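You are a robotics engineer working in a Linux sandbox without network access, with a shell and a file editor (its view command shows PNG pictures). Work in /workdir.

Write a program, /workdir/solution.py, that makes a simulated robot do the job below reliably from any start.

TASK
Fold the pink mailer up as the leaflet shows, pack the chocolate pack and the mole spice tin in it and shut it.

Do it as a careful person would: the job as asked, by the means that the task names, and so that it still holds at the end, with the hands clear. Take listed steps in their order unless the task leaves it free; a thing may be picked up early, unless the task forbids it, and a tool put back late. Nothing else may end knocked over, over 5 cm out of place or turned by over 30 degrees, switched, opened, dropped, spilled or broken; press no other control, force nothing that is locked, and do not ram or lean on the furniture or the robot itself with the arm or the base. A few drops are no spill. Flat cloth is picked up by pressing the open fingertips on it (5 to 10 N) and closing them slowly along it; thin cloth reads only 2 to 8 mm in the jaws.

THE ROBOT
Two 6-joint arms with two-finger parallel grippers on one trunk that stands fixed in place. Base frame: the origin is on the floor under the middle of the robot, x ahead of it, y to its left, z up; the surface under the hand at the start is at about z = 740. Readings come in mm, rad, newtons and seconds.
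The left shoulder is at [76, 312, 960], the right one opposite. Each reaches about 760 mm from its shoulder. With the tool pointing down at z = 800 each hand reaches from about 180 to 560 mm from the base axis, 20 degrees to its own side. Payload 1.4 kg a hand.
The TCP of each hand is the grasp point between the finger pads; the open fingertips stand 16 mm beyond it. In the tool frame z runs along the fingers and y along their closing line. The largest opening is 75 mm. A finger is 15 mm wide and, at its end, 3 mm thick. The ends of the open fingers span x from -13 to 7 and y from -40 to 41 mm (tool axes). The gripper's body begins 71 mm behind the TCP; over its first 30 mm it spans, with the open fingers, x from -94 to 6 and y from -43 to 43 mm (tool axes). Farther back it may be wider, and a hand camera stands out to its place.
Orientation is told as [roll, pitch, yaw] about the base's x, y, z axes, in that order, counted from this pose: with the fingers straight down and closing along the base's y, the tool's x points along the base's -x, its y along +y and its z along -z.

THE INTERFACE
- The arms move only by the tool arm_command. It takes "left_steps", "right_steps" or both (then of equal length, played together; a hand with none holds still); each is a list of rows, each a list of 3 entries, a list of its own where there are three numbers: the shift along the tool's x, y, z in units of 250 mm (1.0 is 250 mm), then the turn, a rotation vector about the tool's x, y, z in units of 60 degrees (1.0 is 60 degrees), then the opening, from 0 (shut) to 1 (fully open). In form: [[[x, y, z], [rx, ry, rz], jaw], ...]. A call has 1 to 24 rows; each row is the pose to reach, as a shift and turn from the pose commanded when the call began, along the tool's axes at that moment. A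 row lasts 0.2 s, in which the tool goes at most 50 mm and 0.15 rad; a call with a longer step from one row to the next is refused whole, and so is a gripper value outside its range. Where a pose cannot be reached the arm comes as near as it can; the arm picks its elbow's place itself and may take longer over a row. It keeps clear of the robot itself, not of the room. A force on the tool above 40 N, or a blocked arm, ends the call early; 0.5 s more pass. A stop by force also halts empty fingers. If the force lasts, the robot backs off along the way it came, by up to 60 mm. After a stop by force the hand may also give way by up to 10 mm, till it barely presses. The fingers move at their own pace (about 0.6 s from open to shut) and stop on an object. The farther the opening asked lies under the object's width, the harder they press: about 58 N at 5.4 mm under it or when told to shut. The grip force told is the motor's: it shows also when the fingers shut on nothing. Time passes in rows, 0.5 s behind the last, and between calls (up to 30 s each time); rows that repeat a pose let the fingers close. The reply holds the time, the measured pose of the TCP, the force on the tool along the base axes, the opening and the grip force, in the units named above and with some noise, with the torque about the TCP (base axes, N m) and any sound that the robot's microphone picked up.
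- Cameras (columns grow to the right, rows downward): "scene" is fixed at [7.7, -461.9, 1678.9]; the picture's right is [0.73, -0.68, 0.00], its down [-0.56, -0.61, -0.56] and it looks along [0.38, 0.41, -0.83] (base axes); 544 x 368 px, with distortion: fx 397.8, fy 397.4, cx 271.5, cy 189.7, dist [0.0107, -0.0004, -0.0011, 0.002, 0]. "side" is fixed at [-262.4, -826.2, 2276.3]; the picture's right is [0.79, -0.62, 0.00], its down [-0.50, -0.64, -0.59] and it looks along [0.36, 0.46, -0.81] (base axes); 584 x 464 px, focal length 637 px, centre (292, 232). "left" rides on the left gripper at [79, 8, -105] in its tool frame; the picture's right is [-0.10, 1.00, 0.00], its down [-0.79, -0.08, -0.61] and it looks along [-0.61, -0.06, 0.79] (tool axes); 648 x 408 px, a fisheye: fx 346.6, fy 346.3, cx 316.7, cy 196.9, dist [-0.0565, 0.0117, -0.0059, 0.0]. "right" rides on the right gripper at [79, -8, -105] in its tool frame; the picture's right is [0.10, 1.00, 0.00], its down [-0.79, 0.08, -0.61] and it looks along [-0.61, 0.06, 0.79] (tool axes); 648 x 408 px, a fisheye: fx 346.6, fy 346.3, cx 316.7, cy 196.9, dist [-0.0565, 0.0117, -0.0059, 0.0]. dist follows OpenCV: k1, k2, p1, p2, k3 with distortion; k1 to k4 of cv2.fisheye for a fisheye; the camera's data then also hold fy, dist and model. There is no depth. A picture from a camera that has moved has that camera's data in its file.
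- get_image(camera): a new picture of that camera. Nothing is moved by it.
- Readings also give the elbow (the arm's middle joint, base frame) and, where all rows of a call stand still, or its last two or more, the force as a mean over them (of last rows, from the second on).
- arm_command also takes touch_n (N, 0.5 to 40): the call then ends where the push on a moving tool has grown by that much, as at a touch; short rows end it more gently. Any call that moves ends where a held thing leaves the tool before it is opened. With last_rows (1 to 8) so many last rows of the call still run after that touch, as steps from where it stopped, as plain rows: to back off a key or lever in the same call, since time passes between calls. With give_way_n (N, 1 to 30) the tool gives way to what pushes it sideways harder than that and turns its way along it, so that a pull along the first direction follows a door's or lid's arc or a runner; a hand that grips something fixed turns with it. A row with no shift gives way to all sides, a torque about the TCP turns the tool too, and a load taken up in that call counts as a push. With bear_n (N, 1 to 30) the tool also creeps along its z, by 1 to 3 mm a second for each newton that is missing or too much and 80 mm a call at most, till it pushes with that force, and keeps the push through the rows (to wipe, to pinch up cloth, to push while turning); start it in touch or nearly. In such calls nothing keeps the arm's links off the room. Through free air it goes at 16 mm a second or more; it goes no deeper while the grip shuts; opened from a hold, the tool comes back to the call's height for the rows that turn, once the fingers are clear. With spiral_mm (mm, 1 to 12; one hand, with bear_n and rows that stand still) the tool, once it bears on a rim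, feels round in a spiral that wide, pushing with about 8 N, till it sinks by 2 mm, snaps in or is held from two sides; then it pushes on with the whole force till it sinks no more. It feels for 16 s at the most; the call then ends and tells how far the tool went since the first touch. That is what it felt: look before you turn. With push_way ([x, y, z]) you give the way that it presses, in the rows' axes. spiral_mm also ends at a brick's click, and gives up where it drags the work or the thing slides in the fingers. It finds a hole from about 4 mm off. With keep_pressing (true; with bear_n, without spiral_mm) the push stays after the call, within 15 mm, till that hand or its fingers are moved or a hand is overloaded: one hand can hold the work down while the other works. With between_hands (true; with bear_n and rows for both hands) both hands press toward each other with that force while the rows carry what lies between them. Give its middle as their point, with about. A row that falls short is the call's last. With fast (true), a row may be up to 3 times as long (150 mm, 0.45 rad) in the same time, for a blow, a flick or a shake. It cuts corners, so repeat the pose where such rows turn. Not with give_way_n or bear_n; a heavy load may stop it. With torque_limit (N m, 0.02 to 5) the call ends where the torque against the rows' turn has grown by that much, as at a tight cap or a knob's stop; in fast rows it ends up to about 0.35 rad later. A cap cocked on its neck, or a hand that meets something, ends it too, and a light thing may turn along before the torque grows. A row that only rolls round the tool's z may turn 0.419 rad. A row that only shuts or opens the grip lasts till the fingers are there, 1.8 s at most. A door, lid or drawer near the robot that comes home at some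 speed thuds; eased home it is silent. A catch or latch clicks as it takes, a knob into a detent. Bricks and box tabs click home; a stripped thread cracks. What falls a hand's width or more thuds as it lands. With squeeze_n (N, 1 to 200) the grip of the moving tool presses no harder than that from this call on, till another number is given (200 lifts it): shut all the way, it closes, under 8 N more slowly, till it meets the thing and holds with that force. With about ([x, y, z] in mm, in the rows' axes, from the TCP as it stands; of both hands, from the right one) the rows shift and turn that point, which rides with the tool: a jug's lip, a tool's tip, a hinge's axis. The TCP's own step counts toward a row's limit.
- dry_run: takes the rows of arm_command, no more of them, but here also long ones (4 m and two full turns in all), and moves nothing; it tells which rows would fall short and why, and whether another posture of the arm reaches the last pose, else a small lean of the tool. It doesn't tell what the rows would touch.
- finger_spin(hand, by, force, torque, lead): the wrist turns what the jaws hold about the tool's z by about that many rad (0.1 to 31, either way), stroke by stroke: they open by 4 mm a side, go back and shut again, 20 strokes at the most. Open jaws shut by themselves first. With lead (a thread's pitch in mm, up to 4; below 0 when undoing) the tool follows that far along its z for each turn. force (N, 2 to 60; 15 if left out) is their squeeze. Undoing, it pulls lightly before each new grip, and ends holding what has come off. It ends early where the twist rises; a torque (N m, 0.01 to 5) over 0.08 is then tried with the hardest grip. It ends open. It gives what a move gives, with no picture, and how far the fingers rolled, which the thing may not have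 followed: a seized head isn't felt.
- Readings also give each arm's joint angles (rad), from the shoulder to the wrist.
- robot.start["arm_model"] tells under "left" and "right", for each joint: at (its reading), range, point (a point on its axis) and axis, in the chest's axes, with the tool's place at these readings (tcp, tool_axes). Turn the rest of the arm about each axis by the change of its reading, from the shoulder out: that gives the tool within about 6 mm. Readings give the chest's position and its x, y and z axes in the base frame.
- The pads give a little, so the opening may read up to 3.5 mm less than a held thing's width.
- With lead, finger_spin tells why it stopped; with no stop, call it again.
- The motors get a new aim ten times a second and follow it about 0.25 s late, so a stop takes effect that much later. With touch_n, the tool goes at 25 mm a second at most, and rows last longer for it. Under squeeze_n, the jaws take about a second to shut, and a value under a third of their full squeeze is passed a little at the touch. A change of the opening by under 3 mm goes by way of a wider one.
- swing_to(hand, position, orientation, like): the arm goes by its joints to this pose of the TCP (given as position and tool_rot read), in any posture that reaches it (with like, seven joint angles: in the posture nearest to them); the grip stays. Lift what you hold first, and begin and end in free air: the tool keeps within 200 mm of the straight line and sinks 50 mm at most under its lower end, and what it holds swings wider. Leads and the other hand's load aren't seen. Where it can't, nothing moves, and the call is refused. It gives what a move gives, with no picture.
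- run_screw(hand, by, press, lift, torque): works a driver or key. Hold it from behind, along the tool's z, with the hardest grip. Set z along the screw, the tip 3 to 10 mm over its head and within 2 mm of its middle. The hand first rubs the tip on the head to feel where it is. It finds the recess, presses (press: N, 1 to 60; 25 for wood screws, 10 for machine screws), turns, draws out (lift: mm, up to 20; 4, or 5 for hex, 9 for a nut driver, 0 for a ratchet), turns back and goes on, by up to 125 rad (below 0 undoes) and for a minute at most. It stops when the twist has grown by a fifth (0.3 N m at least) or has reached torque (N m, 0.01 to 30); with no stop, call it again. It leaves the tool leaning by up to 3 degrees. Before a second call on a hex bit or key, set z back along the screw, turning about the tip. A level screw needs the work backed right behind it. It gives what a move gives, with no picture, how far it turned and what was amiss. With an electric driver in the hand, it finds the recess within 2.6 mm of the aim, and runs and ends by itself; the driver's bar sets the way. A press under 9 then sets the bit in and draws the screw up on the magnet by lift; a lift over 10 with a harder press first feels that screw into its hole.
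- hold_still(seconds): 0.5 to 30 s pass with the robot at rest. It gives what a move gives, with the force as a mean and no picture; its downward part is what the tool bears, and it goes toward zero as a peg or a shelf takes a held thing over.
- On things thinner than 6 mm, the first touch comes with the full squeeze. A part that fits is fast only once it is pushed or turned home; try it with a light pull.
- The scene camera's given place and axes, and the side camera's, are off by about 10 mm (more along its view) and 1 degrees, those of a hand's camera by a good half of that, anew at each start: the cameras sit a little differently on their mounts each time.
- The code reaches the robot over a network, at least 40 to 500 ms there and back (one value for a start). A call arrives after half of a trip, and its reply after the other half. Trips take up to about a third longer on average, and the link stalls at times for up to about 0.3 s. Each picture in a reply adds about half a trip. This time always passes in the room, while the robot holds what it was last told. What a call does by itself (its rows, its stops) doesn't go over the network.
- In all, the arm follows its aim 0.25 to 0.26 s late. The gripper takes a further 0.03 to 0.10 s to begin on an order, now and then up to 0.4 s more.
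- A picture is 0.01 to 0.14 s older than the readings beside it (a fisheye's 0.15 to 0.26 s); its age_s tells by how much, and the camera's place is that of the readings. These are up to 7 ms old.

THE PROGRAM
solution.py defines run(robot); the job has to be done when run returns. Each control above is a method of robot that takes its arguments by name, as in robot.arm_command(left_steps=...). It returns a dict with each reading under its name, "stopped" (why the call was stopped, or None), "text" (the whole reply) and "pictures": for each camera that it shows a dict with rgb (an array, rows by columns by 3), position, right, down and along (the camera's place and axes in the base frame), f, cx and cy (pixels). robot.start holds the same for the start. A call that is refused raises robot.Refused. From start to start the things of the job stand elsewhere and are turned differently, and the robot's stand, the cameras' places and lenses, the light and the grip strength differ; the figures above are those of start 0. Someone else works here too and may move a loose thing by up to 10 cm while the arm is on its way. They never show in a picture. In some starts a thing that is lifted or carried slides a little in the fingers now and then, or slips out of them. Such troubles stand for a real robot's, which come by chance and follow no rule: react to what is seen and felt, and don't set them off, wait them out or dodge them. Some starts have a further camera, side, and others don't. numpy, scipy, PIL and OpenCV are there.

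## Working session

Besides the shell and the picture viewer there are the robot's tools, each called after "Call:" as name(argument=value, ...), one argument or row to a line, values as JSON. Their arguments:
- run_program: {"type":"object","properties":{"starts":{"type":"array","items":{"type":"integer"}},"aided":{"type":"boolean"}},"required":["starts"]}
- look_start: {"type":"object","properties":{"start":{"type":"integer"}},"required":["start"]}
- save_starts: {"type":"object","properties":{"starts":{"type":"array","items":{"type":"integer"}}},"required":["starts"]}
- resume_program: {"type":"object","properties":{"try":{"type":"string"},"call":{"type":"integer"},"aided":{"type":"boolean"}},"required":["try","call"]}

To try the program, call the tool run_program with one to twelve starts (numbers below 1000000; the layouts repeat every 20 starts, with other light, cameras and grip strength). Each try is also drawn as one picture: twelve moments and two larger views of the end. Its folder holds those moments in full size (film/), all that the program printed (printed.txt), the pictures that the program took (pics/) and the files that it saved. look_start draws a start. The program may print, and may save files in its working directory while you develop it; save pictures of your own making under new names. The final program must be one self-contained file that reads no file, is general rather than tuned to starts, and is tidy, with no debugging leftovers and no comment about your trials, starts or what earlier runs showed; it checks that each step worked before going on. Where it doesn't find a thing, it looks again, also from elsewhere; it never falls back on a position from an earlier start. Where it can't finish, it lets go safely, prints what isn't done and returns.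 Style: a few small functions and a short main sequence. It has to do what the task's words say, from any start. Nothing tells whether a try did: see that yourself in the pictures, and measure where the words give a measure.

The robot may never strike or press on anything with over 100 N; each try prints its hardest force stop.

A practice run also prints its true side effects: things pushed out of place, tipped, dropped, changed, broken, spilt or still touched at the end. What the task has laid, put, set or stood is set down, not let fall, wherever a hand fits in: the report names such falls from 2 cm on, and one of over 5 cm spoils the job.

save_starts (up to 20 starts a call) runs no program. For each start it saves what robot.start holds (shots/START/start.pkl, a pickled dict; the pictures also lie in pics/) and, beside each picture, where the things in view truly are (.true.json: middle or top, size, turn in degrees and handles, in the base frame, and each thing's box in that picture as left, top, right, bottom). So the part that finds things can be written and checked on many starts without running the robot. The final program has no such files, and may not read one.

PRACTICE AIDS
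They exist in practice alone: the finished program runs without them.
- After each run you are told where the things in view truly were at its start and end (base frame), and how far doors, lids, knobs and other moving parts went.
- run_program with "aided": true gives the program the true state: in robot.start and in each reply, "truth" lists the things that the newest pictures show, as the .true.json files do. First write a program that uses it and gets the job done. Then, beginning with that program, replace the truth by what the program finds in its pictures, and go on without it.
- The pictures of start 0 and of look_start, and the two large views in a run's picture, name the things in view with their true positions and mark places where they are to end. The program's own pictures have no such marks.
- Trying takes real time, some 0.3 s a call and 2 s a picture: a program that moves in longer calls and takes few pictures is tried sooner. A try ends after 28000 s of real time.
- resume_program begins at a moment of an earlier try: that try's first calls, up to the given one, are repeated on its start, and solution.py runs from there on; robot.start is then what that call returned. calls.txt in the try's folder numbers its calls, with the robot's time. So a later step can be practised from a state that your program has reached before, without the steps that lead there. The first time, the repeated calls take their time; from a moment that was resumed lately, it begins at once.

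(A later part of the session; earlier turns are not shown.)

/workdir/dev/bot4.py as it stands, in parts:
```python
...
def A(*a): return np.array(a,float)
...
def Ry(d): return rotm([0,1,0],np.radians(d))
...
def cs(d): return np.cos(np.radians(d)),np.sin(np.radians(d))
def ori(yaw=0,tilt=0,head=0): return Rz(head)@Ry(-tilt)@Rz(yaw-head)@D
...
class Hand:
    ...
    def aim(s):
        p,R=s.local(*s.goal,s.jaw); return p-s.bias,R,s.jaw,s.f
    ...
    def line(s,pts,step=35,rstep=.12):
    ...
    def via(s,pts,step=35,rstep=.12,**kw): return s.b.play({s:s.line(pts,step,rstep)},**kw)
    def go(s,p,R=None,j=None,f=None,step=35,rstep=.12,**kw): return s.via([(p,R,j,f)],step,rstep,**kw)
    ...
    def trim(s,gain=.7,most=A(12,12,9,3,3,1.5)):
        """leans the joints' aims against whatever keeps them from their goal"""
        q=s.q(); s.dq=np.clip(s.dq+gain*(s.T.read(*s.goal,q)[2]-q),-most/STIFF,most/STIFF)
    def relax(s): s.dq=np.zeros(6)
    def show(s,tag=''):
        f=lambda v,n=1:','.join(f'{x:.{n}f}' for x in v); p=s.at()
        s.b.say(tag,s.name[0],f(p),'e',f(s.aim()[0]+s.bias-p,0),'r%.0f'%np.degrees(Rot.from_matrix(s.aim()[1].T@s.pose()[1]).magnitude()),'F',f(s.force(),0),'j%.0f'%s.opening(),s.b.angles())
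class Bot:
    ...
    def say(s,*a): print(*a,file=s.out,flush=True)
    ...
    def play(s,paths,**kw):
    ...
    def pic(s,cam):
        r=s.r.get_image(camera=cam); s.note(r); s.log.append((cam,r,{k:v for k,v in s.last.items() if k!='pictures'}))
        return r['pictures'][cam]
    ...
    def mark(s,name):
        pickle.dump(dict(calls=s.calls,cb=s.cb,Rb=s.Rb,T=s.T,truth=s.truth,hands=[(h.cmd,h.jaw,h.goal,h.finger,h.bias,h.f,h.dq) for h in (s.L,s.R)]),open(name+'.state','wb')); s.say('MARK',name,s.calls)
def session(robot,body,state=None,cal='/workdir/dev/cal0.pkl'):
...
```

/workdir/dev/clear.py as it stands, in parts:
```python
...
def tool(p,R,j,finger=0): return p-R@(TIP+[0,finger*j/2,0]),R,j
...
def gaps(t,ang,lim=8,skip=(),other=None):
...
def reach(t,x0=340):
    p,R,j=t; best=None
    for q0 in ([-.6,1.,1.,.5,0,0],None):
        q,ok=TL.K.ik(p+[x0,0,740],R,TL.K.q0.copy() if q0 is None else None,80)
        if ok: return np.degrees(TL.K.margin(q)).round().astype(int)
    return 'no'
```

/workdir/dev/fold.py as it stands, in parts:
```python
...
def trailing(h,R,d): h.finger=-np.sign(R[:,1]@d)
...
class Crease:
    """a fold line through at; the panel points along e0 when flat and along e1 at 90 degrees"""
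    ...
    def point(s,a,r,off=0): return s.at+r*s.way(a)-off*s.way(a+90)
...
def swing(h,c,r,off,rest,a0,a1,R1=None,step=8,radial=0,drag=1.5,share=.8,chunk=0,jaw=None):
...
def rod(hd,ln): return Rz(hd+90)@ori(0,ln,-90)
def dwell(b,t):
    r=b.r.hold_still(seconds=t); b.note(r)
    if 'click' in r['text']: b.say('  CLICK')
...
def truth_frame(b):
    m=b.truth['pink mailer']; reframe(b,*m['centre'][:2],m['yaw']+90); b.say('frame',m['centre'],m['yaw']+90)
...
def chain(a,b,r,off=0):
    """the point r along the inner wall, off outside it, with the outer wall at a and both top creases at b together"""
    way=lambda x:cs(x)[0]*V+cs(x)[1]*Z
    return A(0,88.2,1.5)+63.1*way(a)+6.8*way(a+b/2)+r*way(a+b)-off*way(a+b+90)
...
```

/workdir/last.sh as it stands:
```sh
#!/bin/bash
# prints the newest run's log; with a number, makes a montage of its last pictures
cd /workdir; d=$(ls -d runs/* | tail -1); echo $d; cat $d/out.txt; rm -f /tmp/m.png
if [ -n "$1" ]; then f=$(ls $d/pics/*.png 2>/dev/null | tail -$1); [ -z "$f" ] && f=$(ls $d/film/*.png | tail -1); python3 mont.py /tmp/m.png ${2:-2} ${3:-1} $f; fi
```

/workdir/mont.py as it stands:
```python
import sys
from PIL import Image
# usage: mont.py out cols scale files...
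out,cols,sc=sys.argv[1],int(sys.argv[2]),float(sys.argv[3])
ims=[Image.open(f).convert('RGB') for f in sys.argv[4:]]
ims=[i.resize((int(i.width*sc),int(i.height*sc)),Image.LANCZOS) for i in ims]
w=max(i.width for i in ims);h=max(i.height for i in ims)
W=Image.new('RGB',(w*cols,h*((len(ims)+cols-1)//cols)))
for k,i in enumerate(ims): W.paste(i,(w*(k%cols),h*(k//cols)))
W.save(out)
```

```bash
cd /workdir; cat dev/geo.py dev/kin.py dev/cal.py dev/clear.py; cat runs/049_start0/out.txt; cat runs/042_start0/out.txt; cat runs/044_start0/out.txt
```

```text
import numpy as np, cv2, json
from scipy.spatial.transform import Rotation as Rot
from PIL import Image
np.set_printoptions(precision=2,suppress=True,linewidth=160)
D=np.diag([-1.,1,-1])
def Rof(rpy): return Rot.from_euler('xyz',rpy).as_matrix()@D
def Rdeg(r,p,y): return Rof(np.radians([r,p,y]))
def rpy_of(R): return np.degrees(Rot.from_matrix(R@D).as_euler('xyz'))
def loadpic(path):
    path=path.replace('.png','')
    d=json.load(open(path+'.json')); d['rgb']=np.array(Image.open(path+'.png').convert('RGB'))
    return d
def camR(p):
    R=np.array([p['right'],p['down'],p['along']],float).T
    u,_,vt=np.linalg.svd(R); return u@vt
def proj_c(p,X):
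    X=np.asarray(X,float); x,y,z=X[...,0],X[...,1],X[...,2]
    fy=p.get('fy',p['f']); k=p.get('dist')
    if p.get('model')=='fisheye':
        r=np.hypot(x,y)+1e-12; t=np.arctan2(r,z); t2=t*t
        s=t*(1+t2*(k[0]+t2*(k[1]+t2*(k[2]+t2*k[3]))))/r
        a,b=x*s,y*s
    else:
        a,b=x/z,y/z
        if k is not None:
            r2=a*a+b*b; s=1+r2*(k[0]+r2*(k[1]+r2*k[4]))
            a,b=a*s+2*k[2]*a*b+k[3]*(r2+2*a*a), b*s+k[2]*(r2+2*b*b)+2*k[3]*a*b
    return np.stack([p['f']*a+p['cx'],fy*b+p['cy']],-1)
def proj(p,X): return proj_c(p,(np.asarray(X,float)-np.array(p['position']))@camR(p))
def ray_c(p,uv):
    uv=np.asarray(uv,float); fy=p.get('fy',p['f']); k=p.get('dist')
    a=(uv[...,0]-p['cx'])/p['f']; b=(uv[...,1]-p['cy'])/fy
    if p.get('model')=='fisheye':
        d=np.hypot(a,b)+1e-12; t=d.copy()
        for _ in range(12):
            t2=t*t; t=d/(1+t2*(k[0]+t2*(k[1]+t2*(k[2]+t2*k[3]))))
        s=np.sin(t)/d
        return np.stack([a*s,b*s,np.cos(t)],-1)
    x,y=a,b
    if k is not None:
        for _ in range(6):
            r2=x*x+y*y; s=1+r2*(k[0]+r2*(k[1]+r2*k[4]))
            x,y=(a-2*k[2]*x*y-k[3]*(r2+2*x*x))/s,(b-k[2]*(r2+2*y*y)-2*k[3]*x*y)/s
    v=np.stack([x,y,np.ones_like(x)],-1); return v/np.linalg.norm(v,axis=-1,keepdims=True)
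from geo import *
IDX=[0,1,3,4,5,6]
def rotm(a,t):
    x,y,z=a; c,s=np.cos(t),np.sin(t); C=1-c
    return np.array([[c+x*x*C,x*y*C-z*s,x*z*C+y*s],[y*x*C+z*s,c+y*y*C,y*z*C-x*s],[z*x*C-y*s,z*y*C+x*s,c+z*z*C]])
def ortho(R):
    u,_,vt=np.linalg.svd(R); return u@vt
class Kin:
    def __init__(s,start,h):
        m=start['arm_model'][h]; c=np.array(start['chest position'])
        s.q0=np.array(m['at'])[IDX]; s.rng=np.array(m['range'])[IDX]
        s.pt=np.array(m['point'])[IDX]+c; a=np.array(m['axis'])[IDX]; s.ax=a/np.linalg.norm(a,axis=1,keepdims=True)
        s.p0=np.array(m['tcp'])+c; s.R0=ortho(np.array(m['tool_axes']).T)
    def fk(s,q,full=False):
        R=np.eye(3); t=np.zeros(3); P=[];A=[];F=[]
        for i in range(6):
            P.append(R@s.pt[i]+t); A.append(R@s.ax[i])
            Ri=rotm(s.ax[i],q[i]-s.q0[i]); t=t+R@(s.pt[i]-Ri@s.pt[i]); R=R@Ri; F.append((R,t))
        p=R@s.p0+t
        return (p,R@s.R0,np.array(P),np.array(A),F) if full else (p,R@s.R0)
    def jac(s,q):
        p,R,P,A,_=s.fk(q,True)
        return p,R,np.vstack([np.cross(A,p-P).T,A.T])
    def ik(s,p,R,q=None,it=40):
        q=(s.q0 if q is None else q).copy()
        for _ in range(it):
            pp,RR,J=s.jac(q)
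            e=np.r_[(p-pp)/200,Rot.from_matrix(R@RR.T).as_rotvec()]
            if np.abs(e).max()<1e-4: break
            J[:3]/=200
            d=np.linalg.solve(J.T@J+1e-4*np.eye(6),J.T@e)
            q+=d*min(1,.4/np.abs(d).max())
        return q,np.abs(e).max()<1e-3
    def margin(s,q): return np.minimum(q-s.rng[:,0],s.rng[:,1]-q)
from vis import *
from bot import seedq
SEG=[((-113.8,14),(-113.8,82)),((-111.6,89),(-110.3,103)),((-106.9,112.6),(-97.8,128.3)),((-94,131.9),(-60,131.9)),
 ((-52.8,135),(-52.8,149)),((-48.4,162),(-45.6,216)),((-43,218.5),(-14,218.5)),((14,218.5),(43,218.5)),((45.8,216),(48.6,162)),((53,149),(53,135)),
 ((60,132.1),(94,132.1)),((98.7,128.6),(107.7,112.9)),((129.3,107),(141,118)),((143,119.8),(155,128.4)),((161,130.9),(186,130.9)),((189.9,127.5),(205.2,84.4)),((219,72.5),(248,72.5)),((271.3,48),(271.3,3))]
OP,ON,_=outline_pts(SEG)
ZS=np.r_[np.arange(12,-11,-2.),np.arange(-18,-49,-3.)]
TH=np.where(ZS>-13,2.27+(12-ZS)*.166,8.68+(-18-ZS)*.404); SL=np.where(ZS>-13,.165,.384)
def finger_pts(op):
    P=[];N=[]
    for s in (1,-1):
        for z,t,sl in zip(ZS,TH,SL):
            P.append([7,s*(op/2+t),z]); N.append([0,s*np.cos(sl),np.sin(sl)])
        for k in range(4): P.append([7,s*(op/2+.8),15]); N.append([0,0,1])
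    return np.array(P),np.array(N)
def fit_mount(shots,R0,c0):
    R,c=R0,c0
    for rad in (22,12,5,4):
        obs=[]
        for p,op in shots:
            img=-cv2.GaussianBlur(p['rgb'][...,0].astype(np.float32),(0,0),.6)
            P,N=finger_pts(op); T=np.cross(N,[1,0,0])
            uv=proj_c(p,(P-c)@R); t=proj_c(p,(P+T-c)@R)-uv; n=t[:,::-1]*[1,-1]; n/=np.linalg.norm(n,axis=1,keepdims=True)
            n*=np.sign(((proj_c(p,(P+N-c)@R)-uv)*n).sum(1))[:,None]
            off,st=edge_search(img,uv,n,rad); obs.append((P,uv+n*off[:,None],n,st>20))
        def un(x): return Rot.from_rotvec(np.radians(x[:3])).as_matrix()@R0,c0+x[3:]
        def res(x):
            R2,c2=un(x)
            return np.concatenate([(((proj_c(p,(P-c2)@R2)-tg)*n).sum(1))[ok] for P,tg,n,ok in obs])
        s=max(.5,rad/8)
        def rob(x):
            e=res(x); return np.r_[np.sign(e)*s*np.sqrt(np.log1p((e/s)**2)),x*[1,3,1,.05,.05,.05]]
        r=least_squares(rob,np.zeros(6) if rad==22 else r.x); R,c=un(r.x)
    return R,c,np.median(np.abs(res(r.x)))
SAG=np.radians([0,.05,0,.75,.6,0])
class True_:
    """maps read poses to true ones"""
    def __init__(s,K,mount): s.K=K; s.nom=mount; s.mount=mount; s.x=np.zeros(18); s.data=[]
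    def sag(s,q):
        p,R,Pp,A,F=s.K.fk(q,True)
        ms=np.array([1.5,1,.45,.4,.7]); C=np.array([(Pp[1]+Pp[2])/2,(Pp[2]+Pp[3])/2,Pp[4],Pp[5],p-R[:,2]*110-R[:,0]*44])
        t=np.zeros(6)
        for j in range(1,6):
            m=(ms[j-1:,None]*(C[j-1:]-Pp[j])).sum(0); t[j]=9.81e-3*(-m[1]*A[j][0]+m[0]*A[j][1])
        return SAG*t
    def true(s,q,x=None,sag=None):
        x=s.x if x is None else x
        p,R=s.K.fk(q+np.radians(x[:6])+(s.sag(q) if sag is None else sag))
        B=Rot.from_rotvec(np.radians(x[6:9])).as_matrix(); o=np.array([320,0,743.])
        return B@(p+R@x[15:18]-o)+o+x[9:12],B@R@Rot.from_rotvec(np.radians(x[12:15])).as_matrix()
    def read(s,p,R,q):
        x=s.x; B=Rot.from_rotvec(np.radians(x[6:9])).as_matrix(); o=np.array([320,0,743.])
        R=B.T@R@Rot.from_rotvec(np.radians(x[12:15])).as_matrix().T; p=B.T@(p-o-x[9:12])+o-R@x[15:18]
        q,ok=s.K.ik(p,R,q+np.radians(x[:6])); q=q-np.radians(x[:6]); q=q-s.sag(q)
        return (*s.K.fk(q),q,ok)
    def q_of(s,pic,q):
        R=camR(pic)@s.nom[0].T; return s.K.ik(np.array(pic['position'])-R@s.nom[1],R,q)[0]
    def cam(s,q):
        p,R=s.true(q); return R@s.mount[0],p+R@s.mount[1]
    def add(s,q,Rc,c,w=1):
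        s.data.append((q,s.sag(q),Rc,c,w))
    def fit(s):
        def res(x):
            o=[]
            for q,sg,Rc,c,w in s.data:
                p,R=s.true(q,x,sg); Rt=Rc@s.mount[0].T
                o+=[w*(p-(c-Rt@s.mount[1])),w*2*np.degrees(Rot.from_matrix(R@Rt.T).as_rotvec())]
            return np.r_[np.concatenate(o),x*np.repeat([.3,.25,.35,.06,.5,.2],3)]
        r=least_squares(res,s.x); s.x=r.x
        return r.fun[:-18].reshape(-1,6)
def nominal_mount(S,h):
    p=S['pictures'][h]; pt,Rt=np.array(S[h+'_position']),Rof(S[h+'_tool_rot'])
    return Rt.T@camR(p),Rt.T@(p['position']-pt)
"""rough clearance checker (box frame, left-hand numbers)"""
from bot4 import *
from scipy.spatial import ConvexHull
U,V,Z=np.eye(3)
def fill(poly,step=4):
    poly=np.array(poly,float); out=[]
    for a,b in zip(poly,np.roll(poly,-1,0)): out+=list(np.linspace(a,b,int(np.linalg.norm(b-a)/2.5)+2))
    lo,hi=poly.min(0),poly.max(0)
    out+=[(x,y) for x in np.arange(lo[0],hi[0],step) for y in np.arange(lo[1],hi[1],step) if cv2.pointPolygonTest(poly.astype(np.float32),(x,y),False)>0]
    P=np.array(out); return np.r_[np.c_[P,np.zeros(len(P))],np.c_[P,np.full(len(P),3)]]
rect=lambda a,b,c,d:[(a,c),(b,c),(b,d),(a,d)]
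ear=[(54.5,85),(112,85),(110,107),(96,132),(56,132)]
PAN={'base':(None,None,None,rect(-51.5,51.5,-88,88)),'FW':('base',(-51.5,0),V,rect(-113.7,-51.5,-85,85)),'BW':('base',(51.5,0),-V,rect(51.5,114.7,-85,85)),
 'lid':('BW',(114.7,0),-V,rect(114.7,214.3,-77,77)),'flap':('lid',(214.3,0),-V,[(214.3,-72.4),(250,-72.4),(271,-52),(271,52),(250,72.4),(214.3,72.4)])}
for n,s in (('L',1),('R',-1)):
    m=lambda P,k=1:[(k*u,s*v) for u,v in P]
    PAN[n+'FE']=('FW',(0,85*s),U*s,m(ear,-1)); PAN[n+'BE']=('BW',(0,85*s),U*s,m(ear))
    PAN[n+'LW']=('lid',(0,76.7*s),U*s,m([(206,77),(188,131),(159,131),(141,118),(129,107),(120,92),(117,77)]))
    PAN[n+'OW']=('base',(0,88.2*s),U*s,m(rect(-52.8,52.8,88.2,151.3))); PAN[n+'WT']=(n+'OW',(0,151.3*s),U*s,m(rect(-50,50,151.3,158.1)))
    PAN[n+'IW']=(n+'WT',(0,158.1*s),U*s,m([(-48.5,158.1),(48.5,158.1),(45.6,218.5),(-45.6,218.5)]))
PTS={k:fill(v[3]) for k,v in PAN.items()}
def xf(n,ang):
    par,at,ax,_=PAN[n]
    if par is None: return np.eye(3),np.zeros(3)
    R,t=xf(par,ang); r=rotm(ax,np.radians(ang.get(n,0))); o=A(*at,1.5); return R@r,R@(o-r@o)+t
def panels(ang): return {n:PTS[n]@xf(n,ang)[0].T+xf(n,ang)[1] for n in PAN}
def bx(x0,x1,y0,y1,z0,z1): return [(x,y,z) for x in (x0,x1) for y in (y0,y1) for z in (z0,z1)]
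def parts(j):
    sec=lambda z,x0,t,s:[(x,s*(j/2+y),z) for x in (x0,7) for y in (0,t)]
    P={}
    for s,n in ((1,'+'),(-1,'-')):
        P['tip'+n]=sec(17,-8,2.5,s)+sec(-13,-22,6.3,s); P['fing'+n]=sec(-13,-22,6.3,s)+sec(-53,-62,23,s)+sec(-69,-66,23,s)
    P['rack']=bx(-66,6,-43,43,-71,-58); P['rail']=bx(-94,6,-43,43,-101,-71); P['motor']=bx(-76,-12,-32,32,-200,-101)
    P['cam']=bx(62,100,-26,26,-125,-90); P['stalk']=bx(0,80,-8,8,-125,-105)
    return {k:np.array(v,float) for k,v in P.items()}
def tool(p,R,j,finger=0): return p-R@(TIP+[0,finger*j/2,0]),R,j
def sd(Vs,X):
    E=ConvexHull(Vs).equations; return (X@E[:,:3].T+E[:,3]).max(1).min()
def gaps(t,ang,lim=8,skip=(),other=None):
    p,R,j=t; P=panels(ang); out=[]
    if other is not None:
        po,Ro,jo=other
        for k,v in parts(jo).items():
            w=np.random.default_rng(0).dirichlet(np.ones(len(v))*.15,300)@v; P['O'+k]=(np.r_[v,w]@Ro.T+po)*[1,-1,1]
    for k,v in parts(j).items():
        W=v@R.T+p; z=W[:,2].min()
        if z<lim and not k.startswith('tip'): out.append((z,k,'table'))
        for n,X in P.items():
            if n in skip: continue
            d=sd(W,X)
            if d<lim: out.append((d,k,n))
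    return ' '.join(f'{k}/{n}:{d:.0f}' for d,k,n in sorted(out))
def body_gap(t,x0=340):
    p,R,j=t; W=np.r_[[(79,0,-105)],[(x,y,z) for x in (-94,6) for y in (-43,43) for z in (-71,-101)],[(-44,0,-190)]]@R.T+p
    return np.maximum(W[:,0]+x0-175,W[:,2]-122).min()
TL=pickle.load(open('/workdir/dev/cal0.pkl','rb'))['left']
from bot import seedq
def reach(t,x0=340):
    p,R,j=t; best=None
    for q0 in ([-.6,1.,1.,.5,0,0],None):
        q,ok=TL.K.ik(p+[x0,0,740],R,TL.K.q0.copy() if q0 is None else None,80)
        if ok: return np.degrees(TL.K.margin(q)).round().astype(int)
    return 'no'
a=92 r=86 l 54.5,70.0,87.2 e -8,-1,4 r4 F 1,-1,1 j0 BW=86 FW=80 LBE=99 LFE=87 LLW=10 LOW=9 LWT=20 lid=-6 RBE=-4 RFE=-8 TF=-1 box=-5,3,1/2/t0
a=64 r=90 l 96.7,68.9,79.7 e -2,-0,1 r1 F 3,2,0 j0 BW=82
nudged l 19.0,238.5,88.1 e 1,2,2 r0 F 5,3,-3 j0 
MARK nudged 163
under l -19.4,196.5,17.0 e 1,-1,1 r0 F -3,-1,0 j0 
161,77 l -19.7,160.0,78.4 e 2,2,-1 r0 F 4,3,-2 j0 LIW=6 LOW=34 LWT=33 box=-4,3,1/2/t0
112,100 l -17.6,112.5,99.5 e -0,-0,0 r1 F 5,2,-2 j0 LIW=7 LOW=61 LWT=36 box=-4,4,1/2/t0
82,98 l -19.7,84.1,96.4 e 2,-1,1 r1 F -2,1,2 j66 LOW=78 LWT=37
55,80 l -15.7,60.2,78.3 e -2,-4,2 r1 F -3,7,7 j50 LBE=108 LFE=103 LIW=9 LOW=92 LWT=54
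50,66 l -5.0,52.7,67.5 e -13,-2,-2 r3 F -1,6,10 j52 BW=64 LBE=101 LFE=104 LIW=10 LLW=33 LOW=93 LWT=75 lid=7 box=-3,3,1/1/t0
  EXTRA ['stopped in row 2 (left hand): the held thing left the tool; the commanded pose is now the measured one']
66,66 l -15.0,68.8,60.1 e -3,-2,6 r1 F 0,-1,9 j32 BW=63 LBE=94 LFE=89 LIW=32 LLW=12 LOW=88 LWT=77 lid=-1 box=-2,3,1/0/t0
67,55 l -24.1,71.3,47.5 e 6,-3,7 r2 F 2,-1,2 j27 LBE=89 LIW=71 LWT=74 box=-2,3,1/1/t0
67,42 l -24.2,70.8,39.9 e 6,-3,2 r2 F -4,1,3 j25 LIW=83 LWT=71
74,28 l -23.2,76.4,30.6 e 5,-2,-3 r1 F -3,2,6 j16 LBE=90 LIW=101 LOW=89 LWT=69
MARK rolled 181
shut l -22.9,86.3,28.2 e 6,-1,-0 r2 F -3,3,8 j9 LFE=90 LIW=113 LOW=90 LWT=67 box=-2,3,1/0/t0
46.3 8.7
open l -22.2,84.8,25.8 e 5,1,2 r1 F -3,1,2 j31 LBE=89 LFE=89 LIW=102 LOW=89 LWT=62
up l -34.4,86.4,84.4 e 4,-1,5 r1 F 2,-0,-2 j31 LBE=88 LFE=87 LIW=64 LOW=53 LWT=42
MARK lside 188
hold r -8.4,27.7,0.3 e 3,-3,3 r1 F -5,4,24 j0 BW=71 FW=80 LBE=99 LFE=87 LOW=9 LWT=20 lid=-6 RBE=-4 RFE=-8 box=-1,1,1/-1/t0
MARK held 157
under l -19.0,196.5,16.4 e 1,-1,2 r0 F 2,1,-3 j0 box=-1,2,1/-1/t0
(35, 35) l -18.9,161.5,77.8 e 1,0,-1 r1 F 3,2,-3 j0 LIW=5 LLW=9 LOW=32 LWT=32
(62, 48) l -18.6,108.3,99.9 e 1,1,1 r0 F 2,2,-1 j0 LIW=7 LOW=62 LWT=36
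(78, 56) l -17.9,76.8,98.5 e -0,-1,1 r0 F -0,1,3 j66 LOW=81 LWT=37
(89, 70) l -17.3,57.1,80.3 e -1,-5,6 r2 F -3,3,2 j56 LBE=102 LFE=109 LIW=10 LOW=94 LWT=51
(90, 100) l -17.5,51.1,61.3 e -1,-5,4 r1 F -3,2,5 j57 BW=70 LBE=104 LFE=105 LIW=30 LOW=93 LWT=69
(90, 135) l -16.9,58.4,40.8 e -1,-5,2 r1 F 4,-2,2 j40 LBE=94 LFE=92 LIW=72 LOW=90 LWT=66
(90, 165) l -15.4,72.1,33.7 e -3,-2,-5 r0 F -3,0,4 j22 BW=69 LBE=89 LFE=89 LIW=97 LOW=89 LWT=62
MARK rolled 174
mid l -15.1,81.5,31.9 e -1,2,-2 r1 F -1,-0,3 j20 BW=69 FW=80 LBE=89 LFE=89 LIW=108 LLW=9 LOW=89 LWT=54 lid=-6 RBE=-4 RFE=-8 box=-1,2,1/-1/t0
shut l -15.2,86.0,30.4 e -1,-1,-1 r0 F -1,0,-1 j8 LBE=90 LFE=90 LIW=123 LOW=90 LWT=57
30.9 8.2 ['stopped', 'text', 't', 'left_position', 'left_tool_rot', 'left_wrist_force', 'left_mean force', 'left_wrist_torque', 'left_opening', 'left_gripper_force', 'left_joint angles', 'left_elbow', 'right_position', 'right_tool_rot', 'right_wrist_force', 'right_mean force', 'right_wrist_torque', 'right_opening', 'right_gripper_force', 'right_joint angles', 'right_elbow', 'chest position', 'chest axes', 'truth', 'pictures']
MARK shut 177
8 l -15.3,87.0,28.9 e -1,-2,1 r0 F -0,-0,9 j8 BW=68 LIW=122
16 l -16.2,86.6,28.2 e 0,-1,2 r1 F 2,-1,17 j8 box=-1,3,1/-1/t0
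24 l -17.1,87.1,26.8 e 1,-2,3 r1 F 0,0,23 j8 LWT=58
open l -14.5,83.2,30.5 e -2,2,-1 r0 F -1,-0,0 j30 LBE=89 LFE=89 LIW=110 LOW=89 LWT=48
up l -30.2,85.1,89.8 e 0,0,0 r1 F 1,1,-3 j30 LBE=88 LFE=87 LIW=72 LOW=51 LWT=36 box=-0,3,1/-1/t0
MARK lside 186
```

View /workdir/start0/pics/000_scene.png

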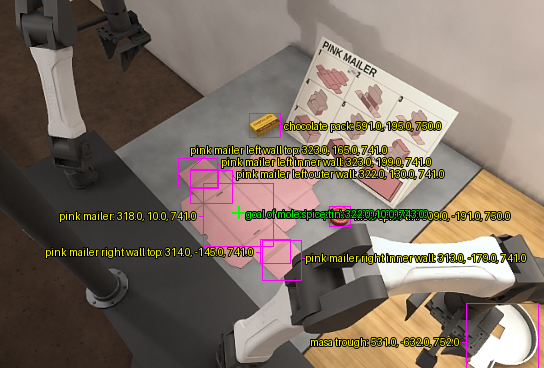

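```bash
cd /workdir
cat > solution.py <<'E'
import sys; sys.path.insert(0,'/workdir/dev')
from fold import *
def roll2(h,u=-15,fwd=25):
    b_=h.b; o=h.other; p0,Ro,jo,fo=o.aim()
    Rl=lambda ln:Ry(-fwd)@ori(0,ln,-90)
    h.finger=0; start=chain(6,16,34,6)+u*U
    h.via([(start+55*V+10*Z,Rl(62),0,O),start],step=15); h.show('under')
    trailing(h,Rl(66),V)
    keys=[(chain(35,35,34,4)[1:],56,0,(-3,1)),(chain(60,48,34,3)[1:],48,0,(-4,-1)),(chain(72,62,34,3)[1:],46,66,(-3,-3)),((60,80),44,None,(-2,-4)),((54,70),40,None,(0,-5)),((54,62),38,None,(0,-7)),
          ((55,52),30,None,(3,-9)),((60,42),20,None,(4,-9)),((66,34),12,None,(6,-9)),((72,29),5,None,(7,-9)),((77,26),0,None,(7,-9))]
    for (v,z),ln,j,f in keys:
        pts=h.line([(A(u,v,z),Rl(ln),(91-v)/cs(ln)[0] if j is None else j,A(0,*f))],step=9,rstep=.08)
        for i in range(0,len(pts),3):
            f=pts[i:i+3][-1][3]*(z>70)
            b_.play({h:pts[i:i+3],o:[(p0,Ro,jo,fo*Z-.8*f*[1,-1,0])]}); h.trim()
        h.show('%.0f,%.0f'%(v,z))
def body(b):
    L,R=b.L,b.R
    truth_frame(b); p,Ro,j,f=R.aim()
    roll2(L); b.mark('rolled'); b.pic('left'); b.pic('right')
def run(robot): session(robot,body,'049_start0/nudged')
E
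```

```text
(no output)
```

Call:
resume_program(
  try="049_start0",
  call=163,
  aided=true,
)

```text
start 0: the program ran to its end; ended at 367 s after 19 calls; force stops 0; side effects: gift box is still touched; gift box left inner is still touched; picture: runs/050_start0/film.png
truly, at the start (base frame, mm): pink mailer middle [318.0, 10.0, 741.0], turned -92.0 degrees; chocolate pack middle [591.0, 195.0, 750.0], turned -7.0 degrees; pink mailer inside top [322.0, 10.0, 743.0], turned -92.0 degrees; mole spice tin middle [509.0, -191.0, 750.0], turned -144.0 degrees; masa trough middle [531.0, -632.0, 752.0], turned -82.0 degrees; pink mailer left inner wall middle [323.0, 199.0, 741.0], turned to -0.0 degrees (shut 90.0, open 0.0); pink mailer right inner wall middle [313.0, -179.0, 741.0], turned to -0.0 degrees (shut 90.0, open 0.0); crank grip middle [705.0, -535.0, 767.0], turned -90.0 degrees; pink mailer left wall top middle [323.0, 165.0, 741.0], turned to -0.0 degrees (shut 90.0, open 0.0); pink mailer right wall top middle [314.0, -145.0, 741.0], turned to -0.0 degrees (shut 90.0, open 0.0); pink mailer left outer wall middle [322.0, 130.0, 741.0], turned to -0.0 degrees (shut 90.0, open 0.0)
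truly, at the end (base frame, mm): pink mailer middle [426.0, 5.0, 741.0], turned -88.0 degrees; chocolate pack middle [604.0, 139.0, 750.0], turned 10.0 degrees; mole spice tin middle [509.0, -191.0, 750.0], turned -144.0 degrees; pink mailer left front ear middle [389.0, 89.0, 775.0], turned to 89.4 degrees (shut 90.0, open 0.0); pink mailer left inner wall middle [423.0, 84.0, 776.0], turned to 103.3 degrees (shut 90.0, open 0.0); pink mailer left outer wall middle [423.0, 94.0, 773.0], turned to 89.5 degrees (shut 90.0, open 0.0); pink mailer left wall top middle [423.0, 91.0, 806.0], turned to 71.1 degrees (shut 90.0, open 0.0); pink mailer left back ear middle [456.0, 92.0, 775.0], turned to 89.4 degrees (shut 90.0, open 0.0); pink mailer front wall middle [369.0, 3.0, 772.0], turned to 80.1 degrees (shut 90.0, open 0.0); pink mailer back wall middle [482.0, 7.0, 773.0], turned to 81.4 degrees (shut 90.0, open 0.0); pink mailer right outer wall middle [430.0, -115.0, 742.0], turned to 0.1 degrees (shut 90.0, open 0.0); pink mailer right front ear middle [370.0, -104.0, 771.0], turned to -8.3 degrees (shut 90.0, open 0.0); pink mailer right back ear middle [487.0, -100.0, 771.0], turned to -3.9 degrees (shut 90.0, open 0.0); pink mailer left lid wing middle [492.0, 107.0, 853.0], turned to 9.5 degrees (shut 90.0, open 0.0); pink mailer right wall top middle [432.0, -149.0, 742.0], turned to 0.3 degrees (shut 90.0, open 0.0); pink mailer lid middle [499.0, 8.0, 852.0], turned to -5.9 degrees (shut 90.0, open 0.0)
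truly, parts that move: pink mailer left inner wall turns from 90 (shut) to 0 (open) degrees: -0 at the start, -0.1 to 103.3 on the way, 103.3 at the end; pink mailer right inner wall turns from 90 (shut) to 0 (open) degrees: -0 at the start, -0 to -0 on the way, -0 at the end; pink mailer left wall top turns from 90 (shut) to 0 (open) degrees: -0 at the start, -0 to 78.5 on the way, 71.1 at the end; pink mailer right wall top turns from 90 (shut) to 0 (open) degrees: -0 at the start, -0 to 0.3 on the way, 0.3 at the end; pink mailer left outer wall turns from 90 (shut) to 0 (open) degrees: -0 at the start, -0 to 92.9 on the way, 89.5 at the end; pink mailer front wall turns from 90 (shut) to 0 (open) degrees: 79.9 at the start, 79.7 to 80.1 on the way, 80.1 at the end; pink mailer back wall turns from 90 (shut) to 0 (open) degrees: 70.8 at the start, 70.8 to 85.5 on the way, 81.4 at the end; pink mailer right outer wall turns from 90 (shut) to 0 (open) degrees: 0.1 at the start, 0.1 to 0.1 on the way, 0.1 at the end
```

```bash
cd /workdir; ./last.sh 2
```

```text
runs/050_start0
frame [425.0, 4.0, 741.0] 2.0
under l -15.6,191.9,17.0 e 1,0,-0 r0 F 3,1,-4 j0 BW=82 FW=80 LBE=99 LFE=87 LOW=10 LWT=20 lid=-6 RBE=-4 RFE=-8 box=0,0,1/2/t0
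159,74 l -15.7,158.7,74.3 e 1,2,-1 r0 F -1,1,-3 j0 LIW=5 LLW=10 LOW=33 LWT=32 box=1,-0,1/2/t0
113,96 l -15.9,114.2,95.3 e 1,-1,1 r1 F 2,1,-2 j0 LIW=6 LOW=61 LWT=33 box=1,1,1/2/t0
85,95 l -15.4,86.5,93.6 e 0,-1,1 r0 F -2,1,3 j66 LOW=78 LWT=35
60,80 l -13.6,63.9,76.5 e -1,-3,3 r1 F -2,3,3 j43 LBE=113 LFE=106 LIW=9 LOW=93 LWT=53
54,70 l -14.0,58.2,68.1 e -1,-3,2 r1 F -2,3,4 j48 LBE=114 LWT=76
54,62 l -14.5,53.0,63.2 e -1,2,-1 r1 F -1,2,5 j47 LBE=109 LFE=105 LIW=16 LOW=92 LWT=78
55,52 l -14.1,59.2,46.8 e -1,-3,5 r1 F 1,-2,1 j41 LBE=100 LFE=100 LIW=58 LWT=75
60,42 l -14.9,64.5,40.0 e -0,-4,2 r1 F 4,-2,0 j33 BW=81 LBE=93 LFE=92 LIW=71 LOW=90 LWT=76
66,34 l -15.6,70.6,32.9 e 1,-4,1 r0 F -2,0,3 j26 LBE=89 LFE=89 LIW=84 LOW=89
72,29 l -16.7,75.4,26.5 e 2,-3,2 r1 F -2,1,3 j19 LIW=95 LWT=75
77,26 l -17.2,77.9,26.0 e 2,-0,-0 r0 F -1,1,4 j14 LFE=90 LIW=101 LOW=90 LWT=72
MARK rolled 180
```

View /tmp/m.png

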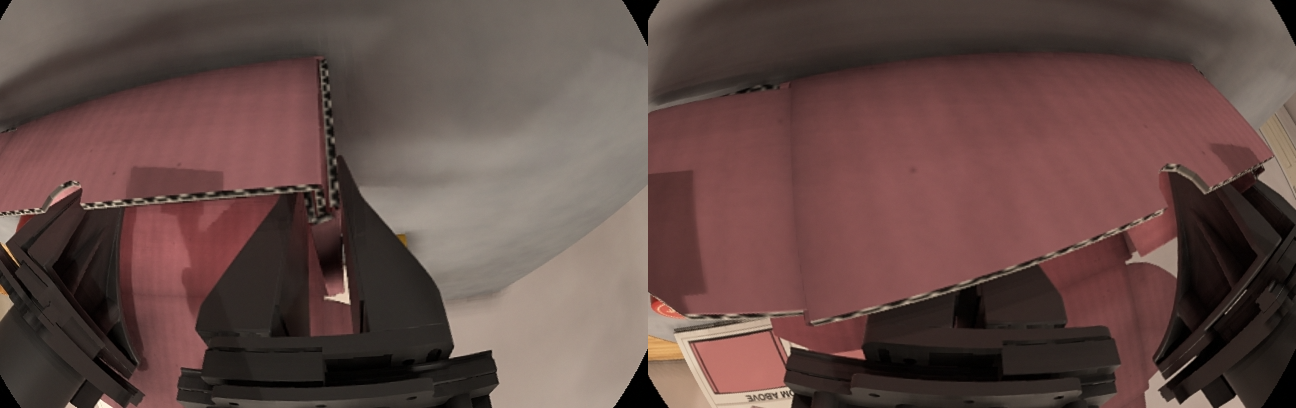

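```bash
cd /workdir; cat runs/045_start0/out.txt; sed -n 1,30p runs/045_start0/solution.py; grep -E "LOW|LWT" runs/040_start0/out.txt | cut -c1-150 | tail -8
```

```text
under l -19.2,189.3,13.8 e 1,-1,1 r0 F 1,0,-2 j0 BW=71 FW=80 LBE=99 LFE=87 LOW=9 LWT=20 lid=-6 RBE=-4 RFE=-8 box=-1,2,1/-1/t0
(20, 28) l -18.6,165.5,34.3 e 1,2,-1 r0 F 3,3,-3 j0 LIW=3 LLW=9 LOW=19 LWT=27
(62, 45) l -19.2,117.5,78.2 e 1,1,-0 r0 F 4,2,-2 j0 LOW=63
(78, 52) l -18.9,92.6,83.7 e 1,1,-1 r0 F -2,1,2 j47 LIW=4 LOW=80 LWT=31
(88, 70) l -17.7,80.9,71.9 e -0,-5,6 r1 F -2,4,3 j22 LFE=108 LIW=2 LOW=93 LWT=32
(89, 100) l -17.6,74.8,68.7 e -0,-5,1 r1 F -2,4,6 j29 FW=79 LBE=111 LFE=136 LOW=97 LWT=47
(89, 120) l -17.2,68.7,63.4 e -1,-1,-1 r1 F 1,1,8 j29 BW=69 FW=74 LBE=134 LFE=146 LOW=102 LWT=73
(89, 140) l -17.0,66.5,59.9 e -1,3,-5 r1 F 0,0,13 j26 BW=68 FW=69 LBE=144 LFE=145 LIW=-1 LOW=104 LWT=89
(90, 165) l -16.9,66.6,50.7 e -1,8,-6 r2 F -3,-2,25 j18 BW=62 FW=64 LBE=162 LFE=163 LIW=-6 LOW=110 LWT=124
MARK rolled 170
  EXTRA ['stopped in row 2 (left hand): the held thing left the tool; the commanded pose is now the measured one']
mid l -14.5,71.3,49.1 e -3,13,-4 r3 F -4,-2,5 j16 BW=58 FW=62 LBE=165 LFE=167 LIW=1 LOW=108 box=-0,3,1/-1/t0
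shut l -14.7,73.2,49.4 e -2,12,-5 r3 F -1,-2,8 j14 BW=59 FW=63 LBE=168 LFE=169 LIW=-6 LOW=107 LWT=134
11.3 13.6
42 l -15.5,73.8,47.0 e -2,12,-5 r3 F -1,-3,22 j14 
35 l -19.2,75.8,40.2 e 2,10,-5 r3 F -2,-1,32 j14 FW=64 LIW=-8 LWT=135
  EXTRA ['stopped in row 3 (left hand): the force on the tool passed its limit at 43 N (the readings are from after the stop); the commanded pose is now the mea']
RuntimeError('stopped') ['body:10', 'go:46', 'via:45', 'play:97']
import sys; sys.path.insert(0,'/workdir/dev')
from fold import *
def body(b):
    L,R=b.L,b.R
    roll_side(L); b.mark('rolled')
    L.finger=0; L.relax(); Rl=Ry(-14)@ori(0,0,-90)
    L.go(A(-17,83,45),Rl,15,O); L.show('mid')
    L.go(A(-17,84.5,45),Rl,0,squeeze_n=10); dwell(b,.6); L.show('shut'); b.say(b.last['left_gripper_force'],b.last['left_opening'])
    for z,f in ((42,10),(35,18),(25,18),(15,18)):
        L.go(A(-17,84.5,z),None,None,-f*Z,step=4); L.show(z)
    b.pic('left')
    L.go(None,None,30,O); dwell(b,1); L.show('open')
    L.go(A(-30,84.5,90)); L.show('up'); b.pic('left'); b.mark('lside')
def run(robot): session(robot,body,'042_start0/held')
a=92 r=84 l 55.2,69.0,85.4 e -10,-0,5 r4 F 14,3,0 j0 BW=93 FW=80 LBE=79 LFE=82 LLW=10 LWT=1 lid=-18 RBE=-4 RFE=-8 TF=-8 box=-1,1,1/-1/t0
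5 l -25.7,217.1,15.2 e 1,-3,3 r1 F 0,2,-3 j75 LIW=2 LOW=4 LWT=2
15 l -26.2,207.9,45.5 e 1,-4,4 r1 F 2,5,-1 j75 LIW=10 LOW=10 LWT=11
40 l -25.8,150.1,100.3 e 1,-4,4 r1 F 5,3,-1 j75 LIW=14 LOW=28 LWT=42
off l -26.7,238.6,50.5 e 2,2,-1 r0 F 4,2,-2 j75 LIW=0 LOW=9 LWT=20
```

```bash
cd /workdir; cat > /tmp/c.py <<'E'
import sys; sys.path.insert(0,'/workdir/dev')
from clear import *
ang=dict(BW=82,FW=80,LBE=89,LFE=89,LOW=90,LWT=75,LIW=100,lid=-6,LLW=10)
mir=dict(BW=82,FW=80,RBE=89,RFE=89,ROW=90,RWT=75,RIW=100,lid=-6,RLW=10)
Lt=tool(A(-17,78,26),Ry(-25)@ori(0,0,-90),14,-1)
for u in (10,18):
  for fwd,ln in ((30,50),(35,45),(25,45)):
    t=tool(A(u,-83,68),Ry(-fwd)@ori(0,ln,-90),0)
    print(u,fwd,ln,gaps(t,mir,other=Lt),reach(t,425))
E
python3 /tmp/c.py
```

```text
10 30 50 fing-/Orack:-9 rack/Orail:-4 fing-/Orail:-2 rail/lid:-1 tip+/RIW:-1 tip-/RWT:-1 tip+/RWT:-0 fing-/Ofing-:-0 tip-/RIW:0 tip-/Ofing-:0 rail/Orail:1 tip-/ROW:3 tip+/ROW:3 rack/Omotor:5 tip+/Ofing-:6 rack/Orack:6 fing+/Ofing-:7 rack/lid:7 [139  76  68  68  61  85]
10 35 45 fing-/Orack:-10 fing-/Orail:-9 rack/Orail:-6 fing-/Ofing-:-5 rack/Omotor:-5 rail/Orail:-4 tip-/Ofing-:-2 tip-/RWT:-1 tip+/RIW:-1 tip+/RWT:-0 tip-/RIW:0 fing+/Orack:1 rail/Omotor:2 tip-/ROW:3 tip+/ROW:3 tip+/Ofing-:4 fing+/Ofing-:5 rack/Orack:5 rail/lid:6 fing+/Orail:7 [136  79  65  67  69  87]
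10 25 45 fing-/Orack:-9 fing-/Orail:-9 rack/Orail:-6 rail/Orail:-6 fing-/Ofing-:-4 rail/lid:-4 tip-/Ofing-:-2 tip+/RWT:-0 tip-/RWT:-0 tip+/RIW:-0 tip-/RIW:0 rack/Omotor:0 rail/Omotor:2 rack/Orack:3 tip+/ROW:3 tip-/ROW:3 tip+/Ofing-:4 fing+/Ofing-:5 fing+/Orack:5 rack/lid:6 [138  76  73  79  64  83]
18 30 50 fing-/Orack:-8 rail/lid:-6 fing-/Orail:-3 rack/Orail:-3 tip+/RIW:-1 tip+/RWT:-1 rail/Orail:-0 tip-/RWT:-0 tip-/RIW:0 rack/lid:2 fing-/Ofing-:2 rack/Orack:3 tip+/ROW:3 tip-/ROW:3 tip-/Ofing-:4 rail/flap:6 tip-/RBE:8 tip+/RBE:8 [139  75  70  69  61  85]
18 35 45 fing-/Orack:-10 fing-/Orail:-7 rack/Orail:-5 rail/Orail:-4 fing-/Ofing-:-4 rack/Omotor:-2 tip+/RIW:-1 tip+/RWT:-0 tip-/RWT:-0 tip-/RIW:0 rail/lid:1 tip-/Ofing-:2 rack/Orack:2 tip-/ROW:3 tip+/ROW:3 rail/Omotor:4 fing+/Orack:5 fing+/Ofing-:7 tip+/Ofing-:7 rack/lid:8 [137  78  67  68  69  87]
18 25 45 fing-/Orack:-10 rail/lid:-8 fing-/Orail:-6 rack/Orail:-6 rail/Orail:-5 fing-/Ofing-:-2 tip+/RWT:-0 tip+/RIW:-0 tip-/RWT:0 rack/Orack:0 tip-/RIW:1 rail/flap:1 rack/lid:2 rack/Omotor:3 rail/Omotor:3 tip+/ROW:3 tip-/ROW:3 tip-/Ofing-:6 tip+/Ofing-:6 fing+/Ofing-:6 fing+/Orack:8 [139  75  76  81  63  84]
```

```bash
cd /workdir
cat runs/047_start0/out.txt | cut -c1-170; cat runs/047_start0/solution.py; tail -12 runs/038_start0/out.txt | cut -c1-170
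```

```text
frame [382.0, -6.0, 741.0] -9.0
a=136 r=78 l -0.2,72.4,59.9 e 2,-4,11 r3 F 4,1,-0 j0 BW=134 LBE=-2 LLW=10 LWT=1 lid=1 RFE=1 box=-1,-1,1/-10/t0
alone l -1.8,72.5,59.7 e 3,-4,11 r3 F 1,1,2 j0 BW=132 lid=2 box=-2,-1,1/-6/t0
a=154 r=85 l -21.9,65.3,43.5 e -2,3,-8 r3 F 5,4,8 j0 BW=142 LBE=-9 lid=5 box=-13,-8,1/-3/t0
top l -24.9,65.6,38.2 e 1,2,-3 r1 F -2,-0,7 j0 BW=146 LBE=-24
a=74 r=88 l 81.7,68.6,84.2 e -2,-1,1 r1 F -7,-3,2 j0 BW=86 LBE=-5 lid=2 RBE=-9 box=-25,-15,1/2/t0
off l 60.2,219.2,110.6 e -0,1,-1 r0 F -5,-3,2 j0 
frame [355.0, -17.0, 741.0] 2.0
MARK back 48
drag l 84.7,139.6,4.1 e -2,-3,-1 r1 F -4,0,5 j0 LWT=0 box=72,15,1/1/t0
drag r 75.1,108.9,4.1 e 3,-1,-1 r1 F -6,1,7 j0 
frame [427.0, 0.0, 741.0] 1.0
MARK back3 52
hold r 12.5,-7.8,-2.2 e 6,-2,6 r1 F -3,4,26 j0 BW=79 lid=0 box=0,0,1/1/t0
down l -78.3,140.1,3.2 e 0,-1,2 r0 F 2,-0,-1 j75 
poke l -77.9,131.1,1.8 e -0,-4,1 r1 F 2,8,4 j75 
15 l -77.7,131.2,9.3 e -0,-6,6 r2 F 0,3,-4 j75 LFE=8
45 l -78.2,120.4,31.2 e 0,-7,5 r2 F 3,6,1 j75 LFE=39
ear l -78.9,152.4,30.2 e 1,-2,1 r0 F 2,1,-1 j75 LFE=15
in l -98.0,73.2,-0.2 e -1,-3,2 r1 F -1,8,6 j75 FW=9 LFE=19
a=20 r=44 l -93.8,74.1,14.9 e -2,-4,4 r2 F -2,1,-12 j75 BW=78 FW=19 LFE=25 ROW=1 box=0,1,4/1/t2
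a=53 r=42 l -79.5,74.6,33.3 e -6,-5,4 r2 F -4,2,-10 j75 FW=61 LFE=24 box=0,1,1/1/t0
a=82 r=51 l -63.2,69.9,51.3 e -6,0,-4 r2 F -4,2,-3 j55 FW=88 LFE=19
a=97 r=55 l -52.0,67.8,56.9 e 3,2,-4 r1 F -5,3,1 j35 FW=99 LFE=17 LWT=1
a=114 r=49 l -37.3,65.4,48.0 e 11,5,-1 r3 F -10,3,10 j20 FW=115 LFE=14 LOW=-5 LWT=4 box=0,1,3/1/t1
  EXTRA ['stopped in row 3 (right hand): the force on the tool passed its limit at 40 N (the readings are from after the stop); the commanded pose is now the me']
RuntimeError('stopped') ['body:14', 'front_wall:107', 'swing:35', 'play:97']
import sys; sys.path.insert(0,'/workdir/dev')
from fold import *
def body(b):
    L,R=b.L,b.R
    truth_frame(b)
    c=Crease((51.5,68,1.5),U,Z,12)
    swing(L,c,85,6,72,72,130,rod(-100,66),radial=.3,step=10,chunk=3)
    R.via([(None,None,None,O),R.aim()[0]+[0,0,10],A(-12,130,12),A(0,200,20),A(0,230,60)],step=25); L.show('alone')
    swing(L,c,82,6,72,130,160,rod(-98,62),radial=0,step=5,chunk=2,share=0); L.go(None); L.trim(); L.go(None); dwell(b,5); L.show('top')
    L.relax(); swing(L,c,88,6,170,160,75,rod(-95,70),step=12,share=0)
    L.via([(A(100,160,110),rod(-80,70),0,O),A(60,220,110)]); L.show('off'); R.via([(A(-20,200,70),ori(-90,30,-90))]); truth_frame(b); b.mark('back')
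    drag(b,435,0,1); truth_frame(b); b.mark('back3')
    press(R,18,-10,Ry(-6)@ori(-90,35,-90),25,top=50); R.show('hold')
    front_wall(b); lift(R,30); dwell(b,1); L.show('free'); truth_frame(b); b.mark('front')
def run(robot): session(robot,body,'033_start0/back2')
in l -98.8,74.8,0.1 e -0,-4,2 r1 F -1,6,4 j75 BW=73 FW=8 LBE=-2 LFE=20 LLW=10 LWT=1 RBE=-4 RFE=1 box=0,0,1/-2/t0
a=20 r=45 l -94.3,74.6,14.8 e -1,-4,4 r2 F -5,1,-11 j75 FW=21 LFE=25 box=0,0,3/-2/t1
a=52 r=42 l -79.7,75.2,32.6 e -6,-4,4 r3 F -4,1,-11 j75 FW=58 LFE=24 box=0,0,2/-2/t1
a=80 r=51 l -65.1,70.8,50.7 e -4,0,-3 r2 F -4,1,-7 j56 FW=86 LFE=17 box=0,0,1/-2/t0
a=98 r=53 l -51.3,68.5,54.8 e 2,2,-4 r1 F -6,3,2 j35 FW=100 LFE=14
a=113 r=43 l -40.3,67.0,43.2 e 13,4,2 r3 F -10,2,6 j20 FW=114 LFE=12 LOW=-3 LWT=3 ROW=1 box=1,0,3/-2/t1
a=145 r=42 l -19.2,69.7,28.7 e 8,1,2 r2 F -11,5,13 j10 FW=144 LFE=-17 LOW=0 LWT=1 RFE=-19 ROW=0 box=1,1,1/-2/t0
 r 9.0,-8.0,-3.9 e 9,-2,7 r2 F 0,5,26 j0 
[ 1.42 -0.4  -1.85 -1.18 -0.35  0.27]
a=66 r=51 l -79.3,70.8,44.1 e 3,0,1 r1 F 1,-0,1 j10 FW=85 LFE=2 RFE=-8
off l -79.4,70.8,44.0 e 3,0,1 r1 F -0,-1,1 j10 
MARK front 75
```

```bash
cd /workdir; cat >> dev/fold.py <<'E'
def roll2(h,u=-15,fwd=25,keys2=None):
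    b_=h.b; o=h.other; p0,Ro,jo,fo=o.aim()
    Rl=lambda ln:Ry(-fwd)@ori(0,ln,-90)
    h.finger=0; start=chain(6,16,34,6)+u*U
    h.via([(start+55*V+10*Z,Rl(62),0,O),start],step=15); h.show('under')
    trailing(h,Rl(66),V)
    keys=[(chain(35,35,34,4)[1:],56,0,(-3,1)),(chain(60,48,34,3)[1:],48,0,(-4,-1)),(chain(72,62,34,3)[1:],46,66,(-3,-3)),((60,80),44,None,(-2,-4))]+(keys2 or [((54,70),40,None,(0,-5)),((54,62),38,None,(0,-7)),
          ((55,52),30,None,(3,-9)),((60,42),20,None,(4,-9)),((66,34),12,None,(6,-9)),((72,29),5,None,(7,-9)),((77,26),0,None,(7,-9))])
    for (v,z),ln,j,f in keys:
        pts=h.line([(A(u,v,z),Rl(ln),(91-v)/cs(ln)[0] if j is None else j,A(0,*f))],step=9,rstep=.08)
        for i in range(0,len(pts),3):
            f=pts[i:i+3][-1][3]*(z>70)
            b_.play({h:pts[i:i+3],o:[(p0,Ro,jo,fo*Z-.8*f*[1,-1,0])]}); h.trim()
        h.show('%.0f,%.0f'%(v,z))
def nudge_front(h,top=100):
    c=Crease((-51.5,70,1.5),-U,Z,12); h.finger=0
    h.via([(A(-90,190,90),rod(-62,60),0,O),c.point(50,50,6)])
    swing(h,c,50,6,80,50,top,radial=.1,step=8); dwell(h.b,1); h.show('n'); swing(h,c,50,6,130,top,60,step=12)
    h.via([(A(-90,190,90),None,0,O),A(-20,240,90)]); h.show('nudged')
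E
cat > solution.py <<'E'
import sys; sys.path.insert(0,'/workdir/dev')
from fold import *
def body(b):
    L,R=b.L,b.R
    truth_frame(b); nudge_front(L); truth_frame(b); b.mark('nudged')
    roll2(L); b.mark('rolled')
    for v,z,j in ((78.5,23,12),(80,20,10),(80.5,17,8.5),(81,15,7)):
        L.go(A(-15,v,z),None,j,step=2); dwell(b,.5); L.show(j); b.say(b.last['left_gripper_force'],b.last['left_opening'])
    L.finger=0; L.relax(); L.go(None,None,30,O); dwell(b,1); L.show('open')
def run(robot): session(robot,body,'049_start0/nudged')
E
```

```text
(no output)
```

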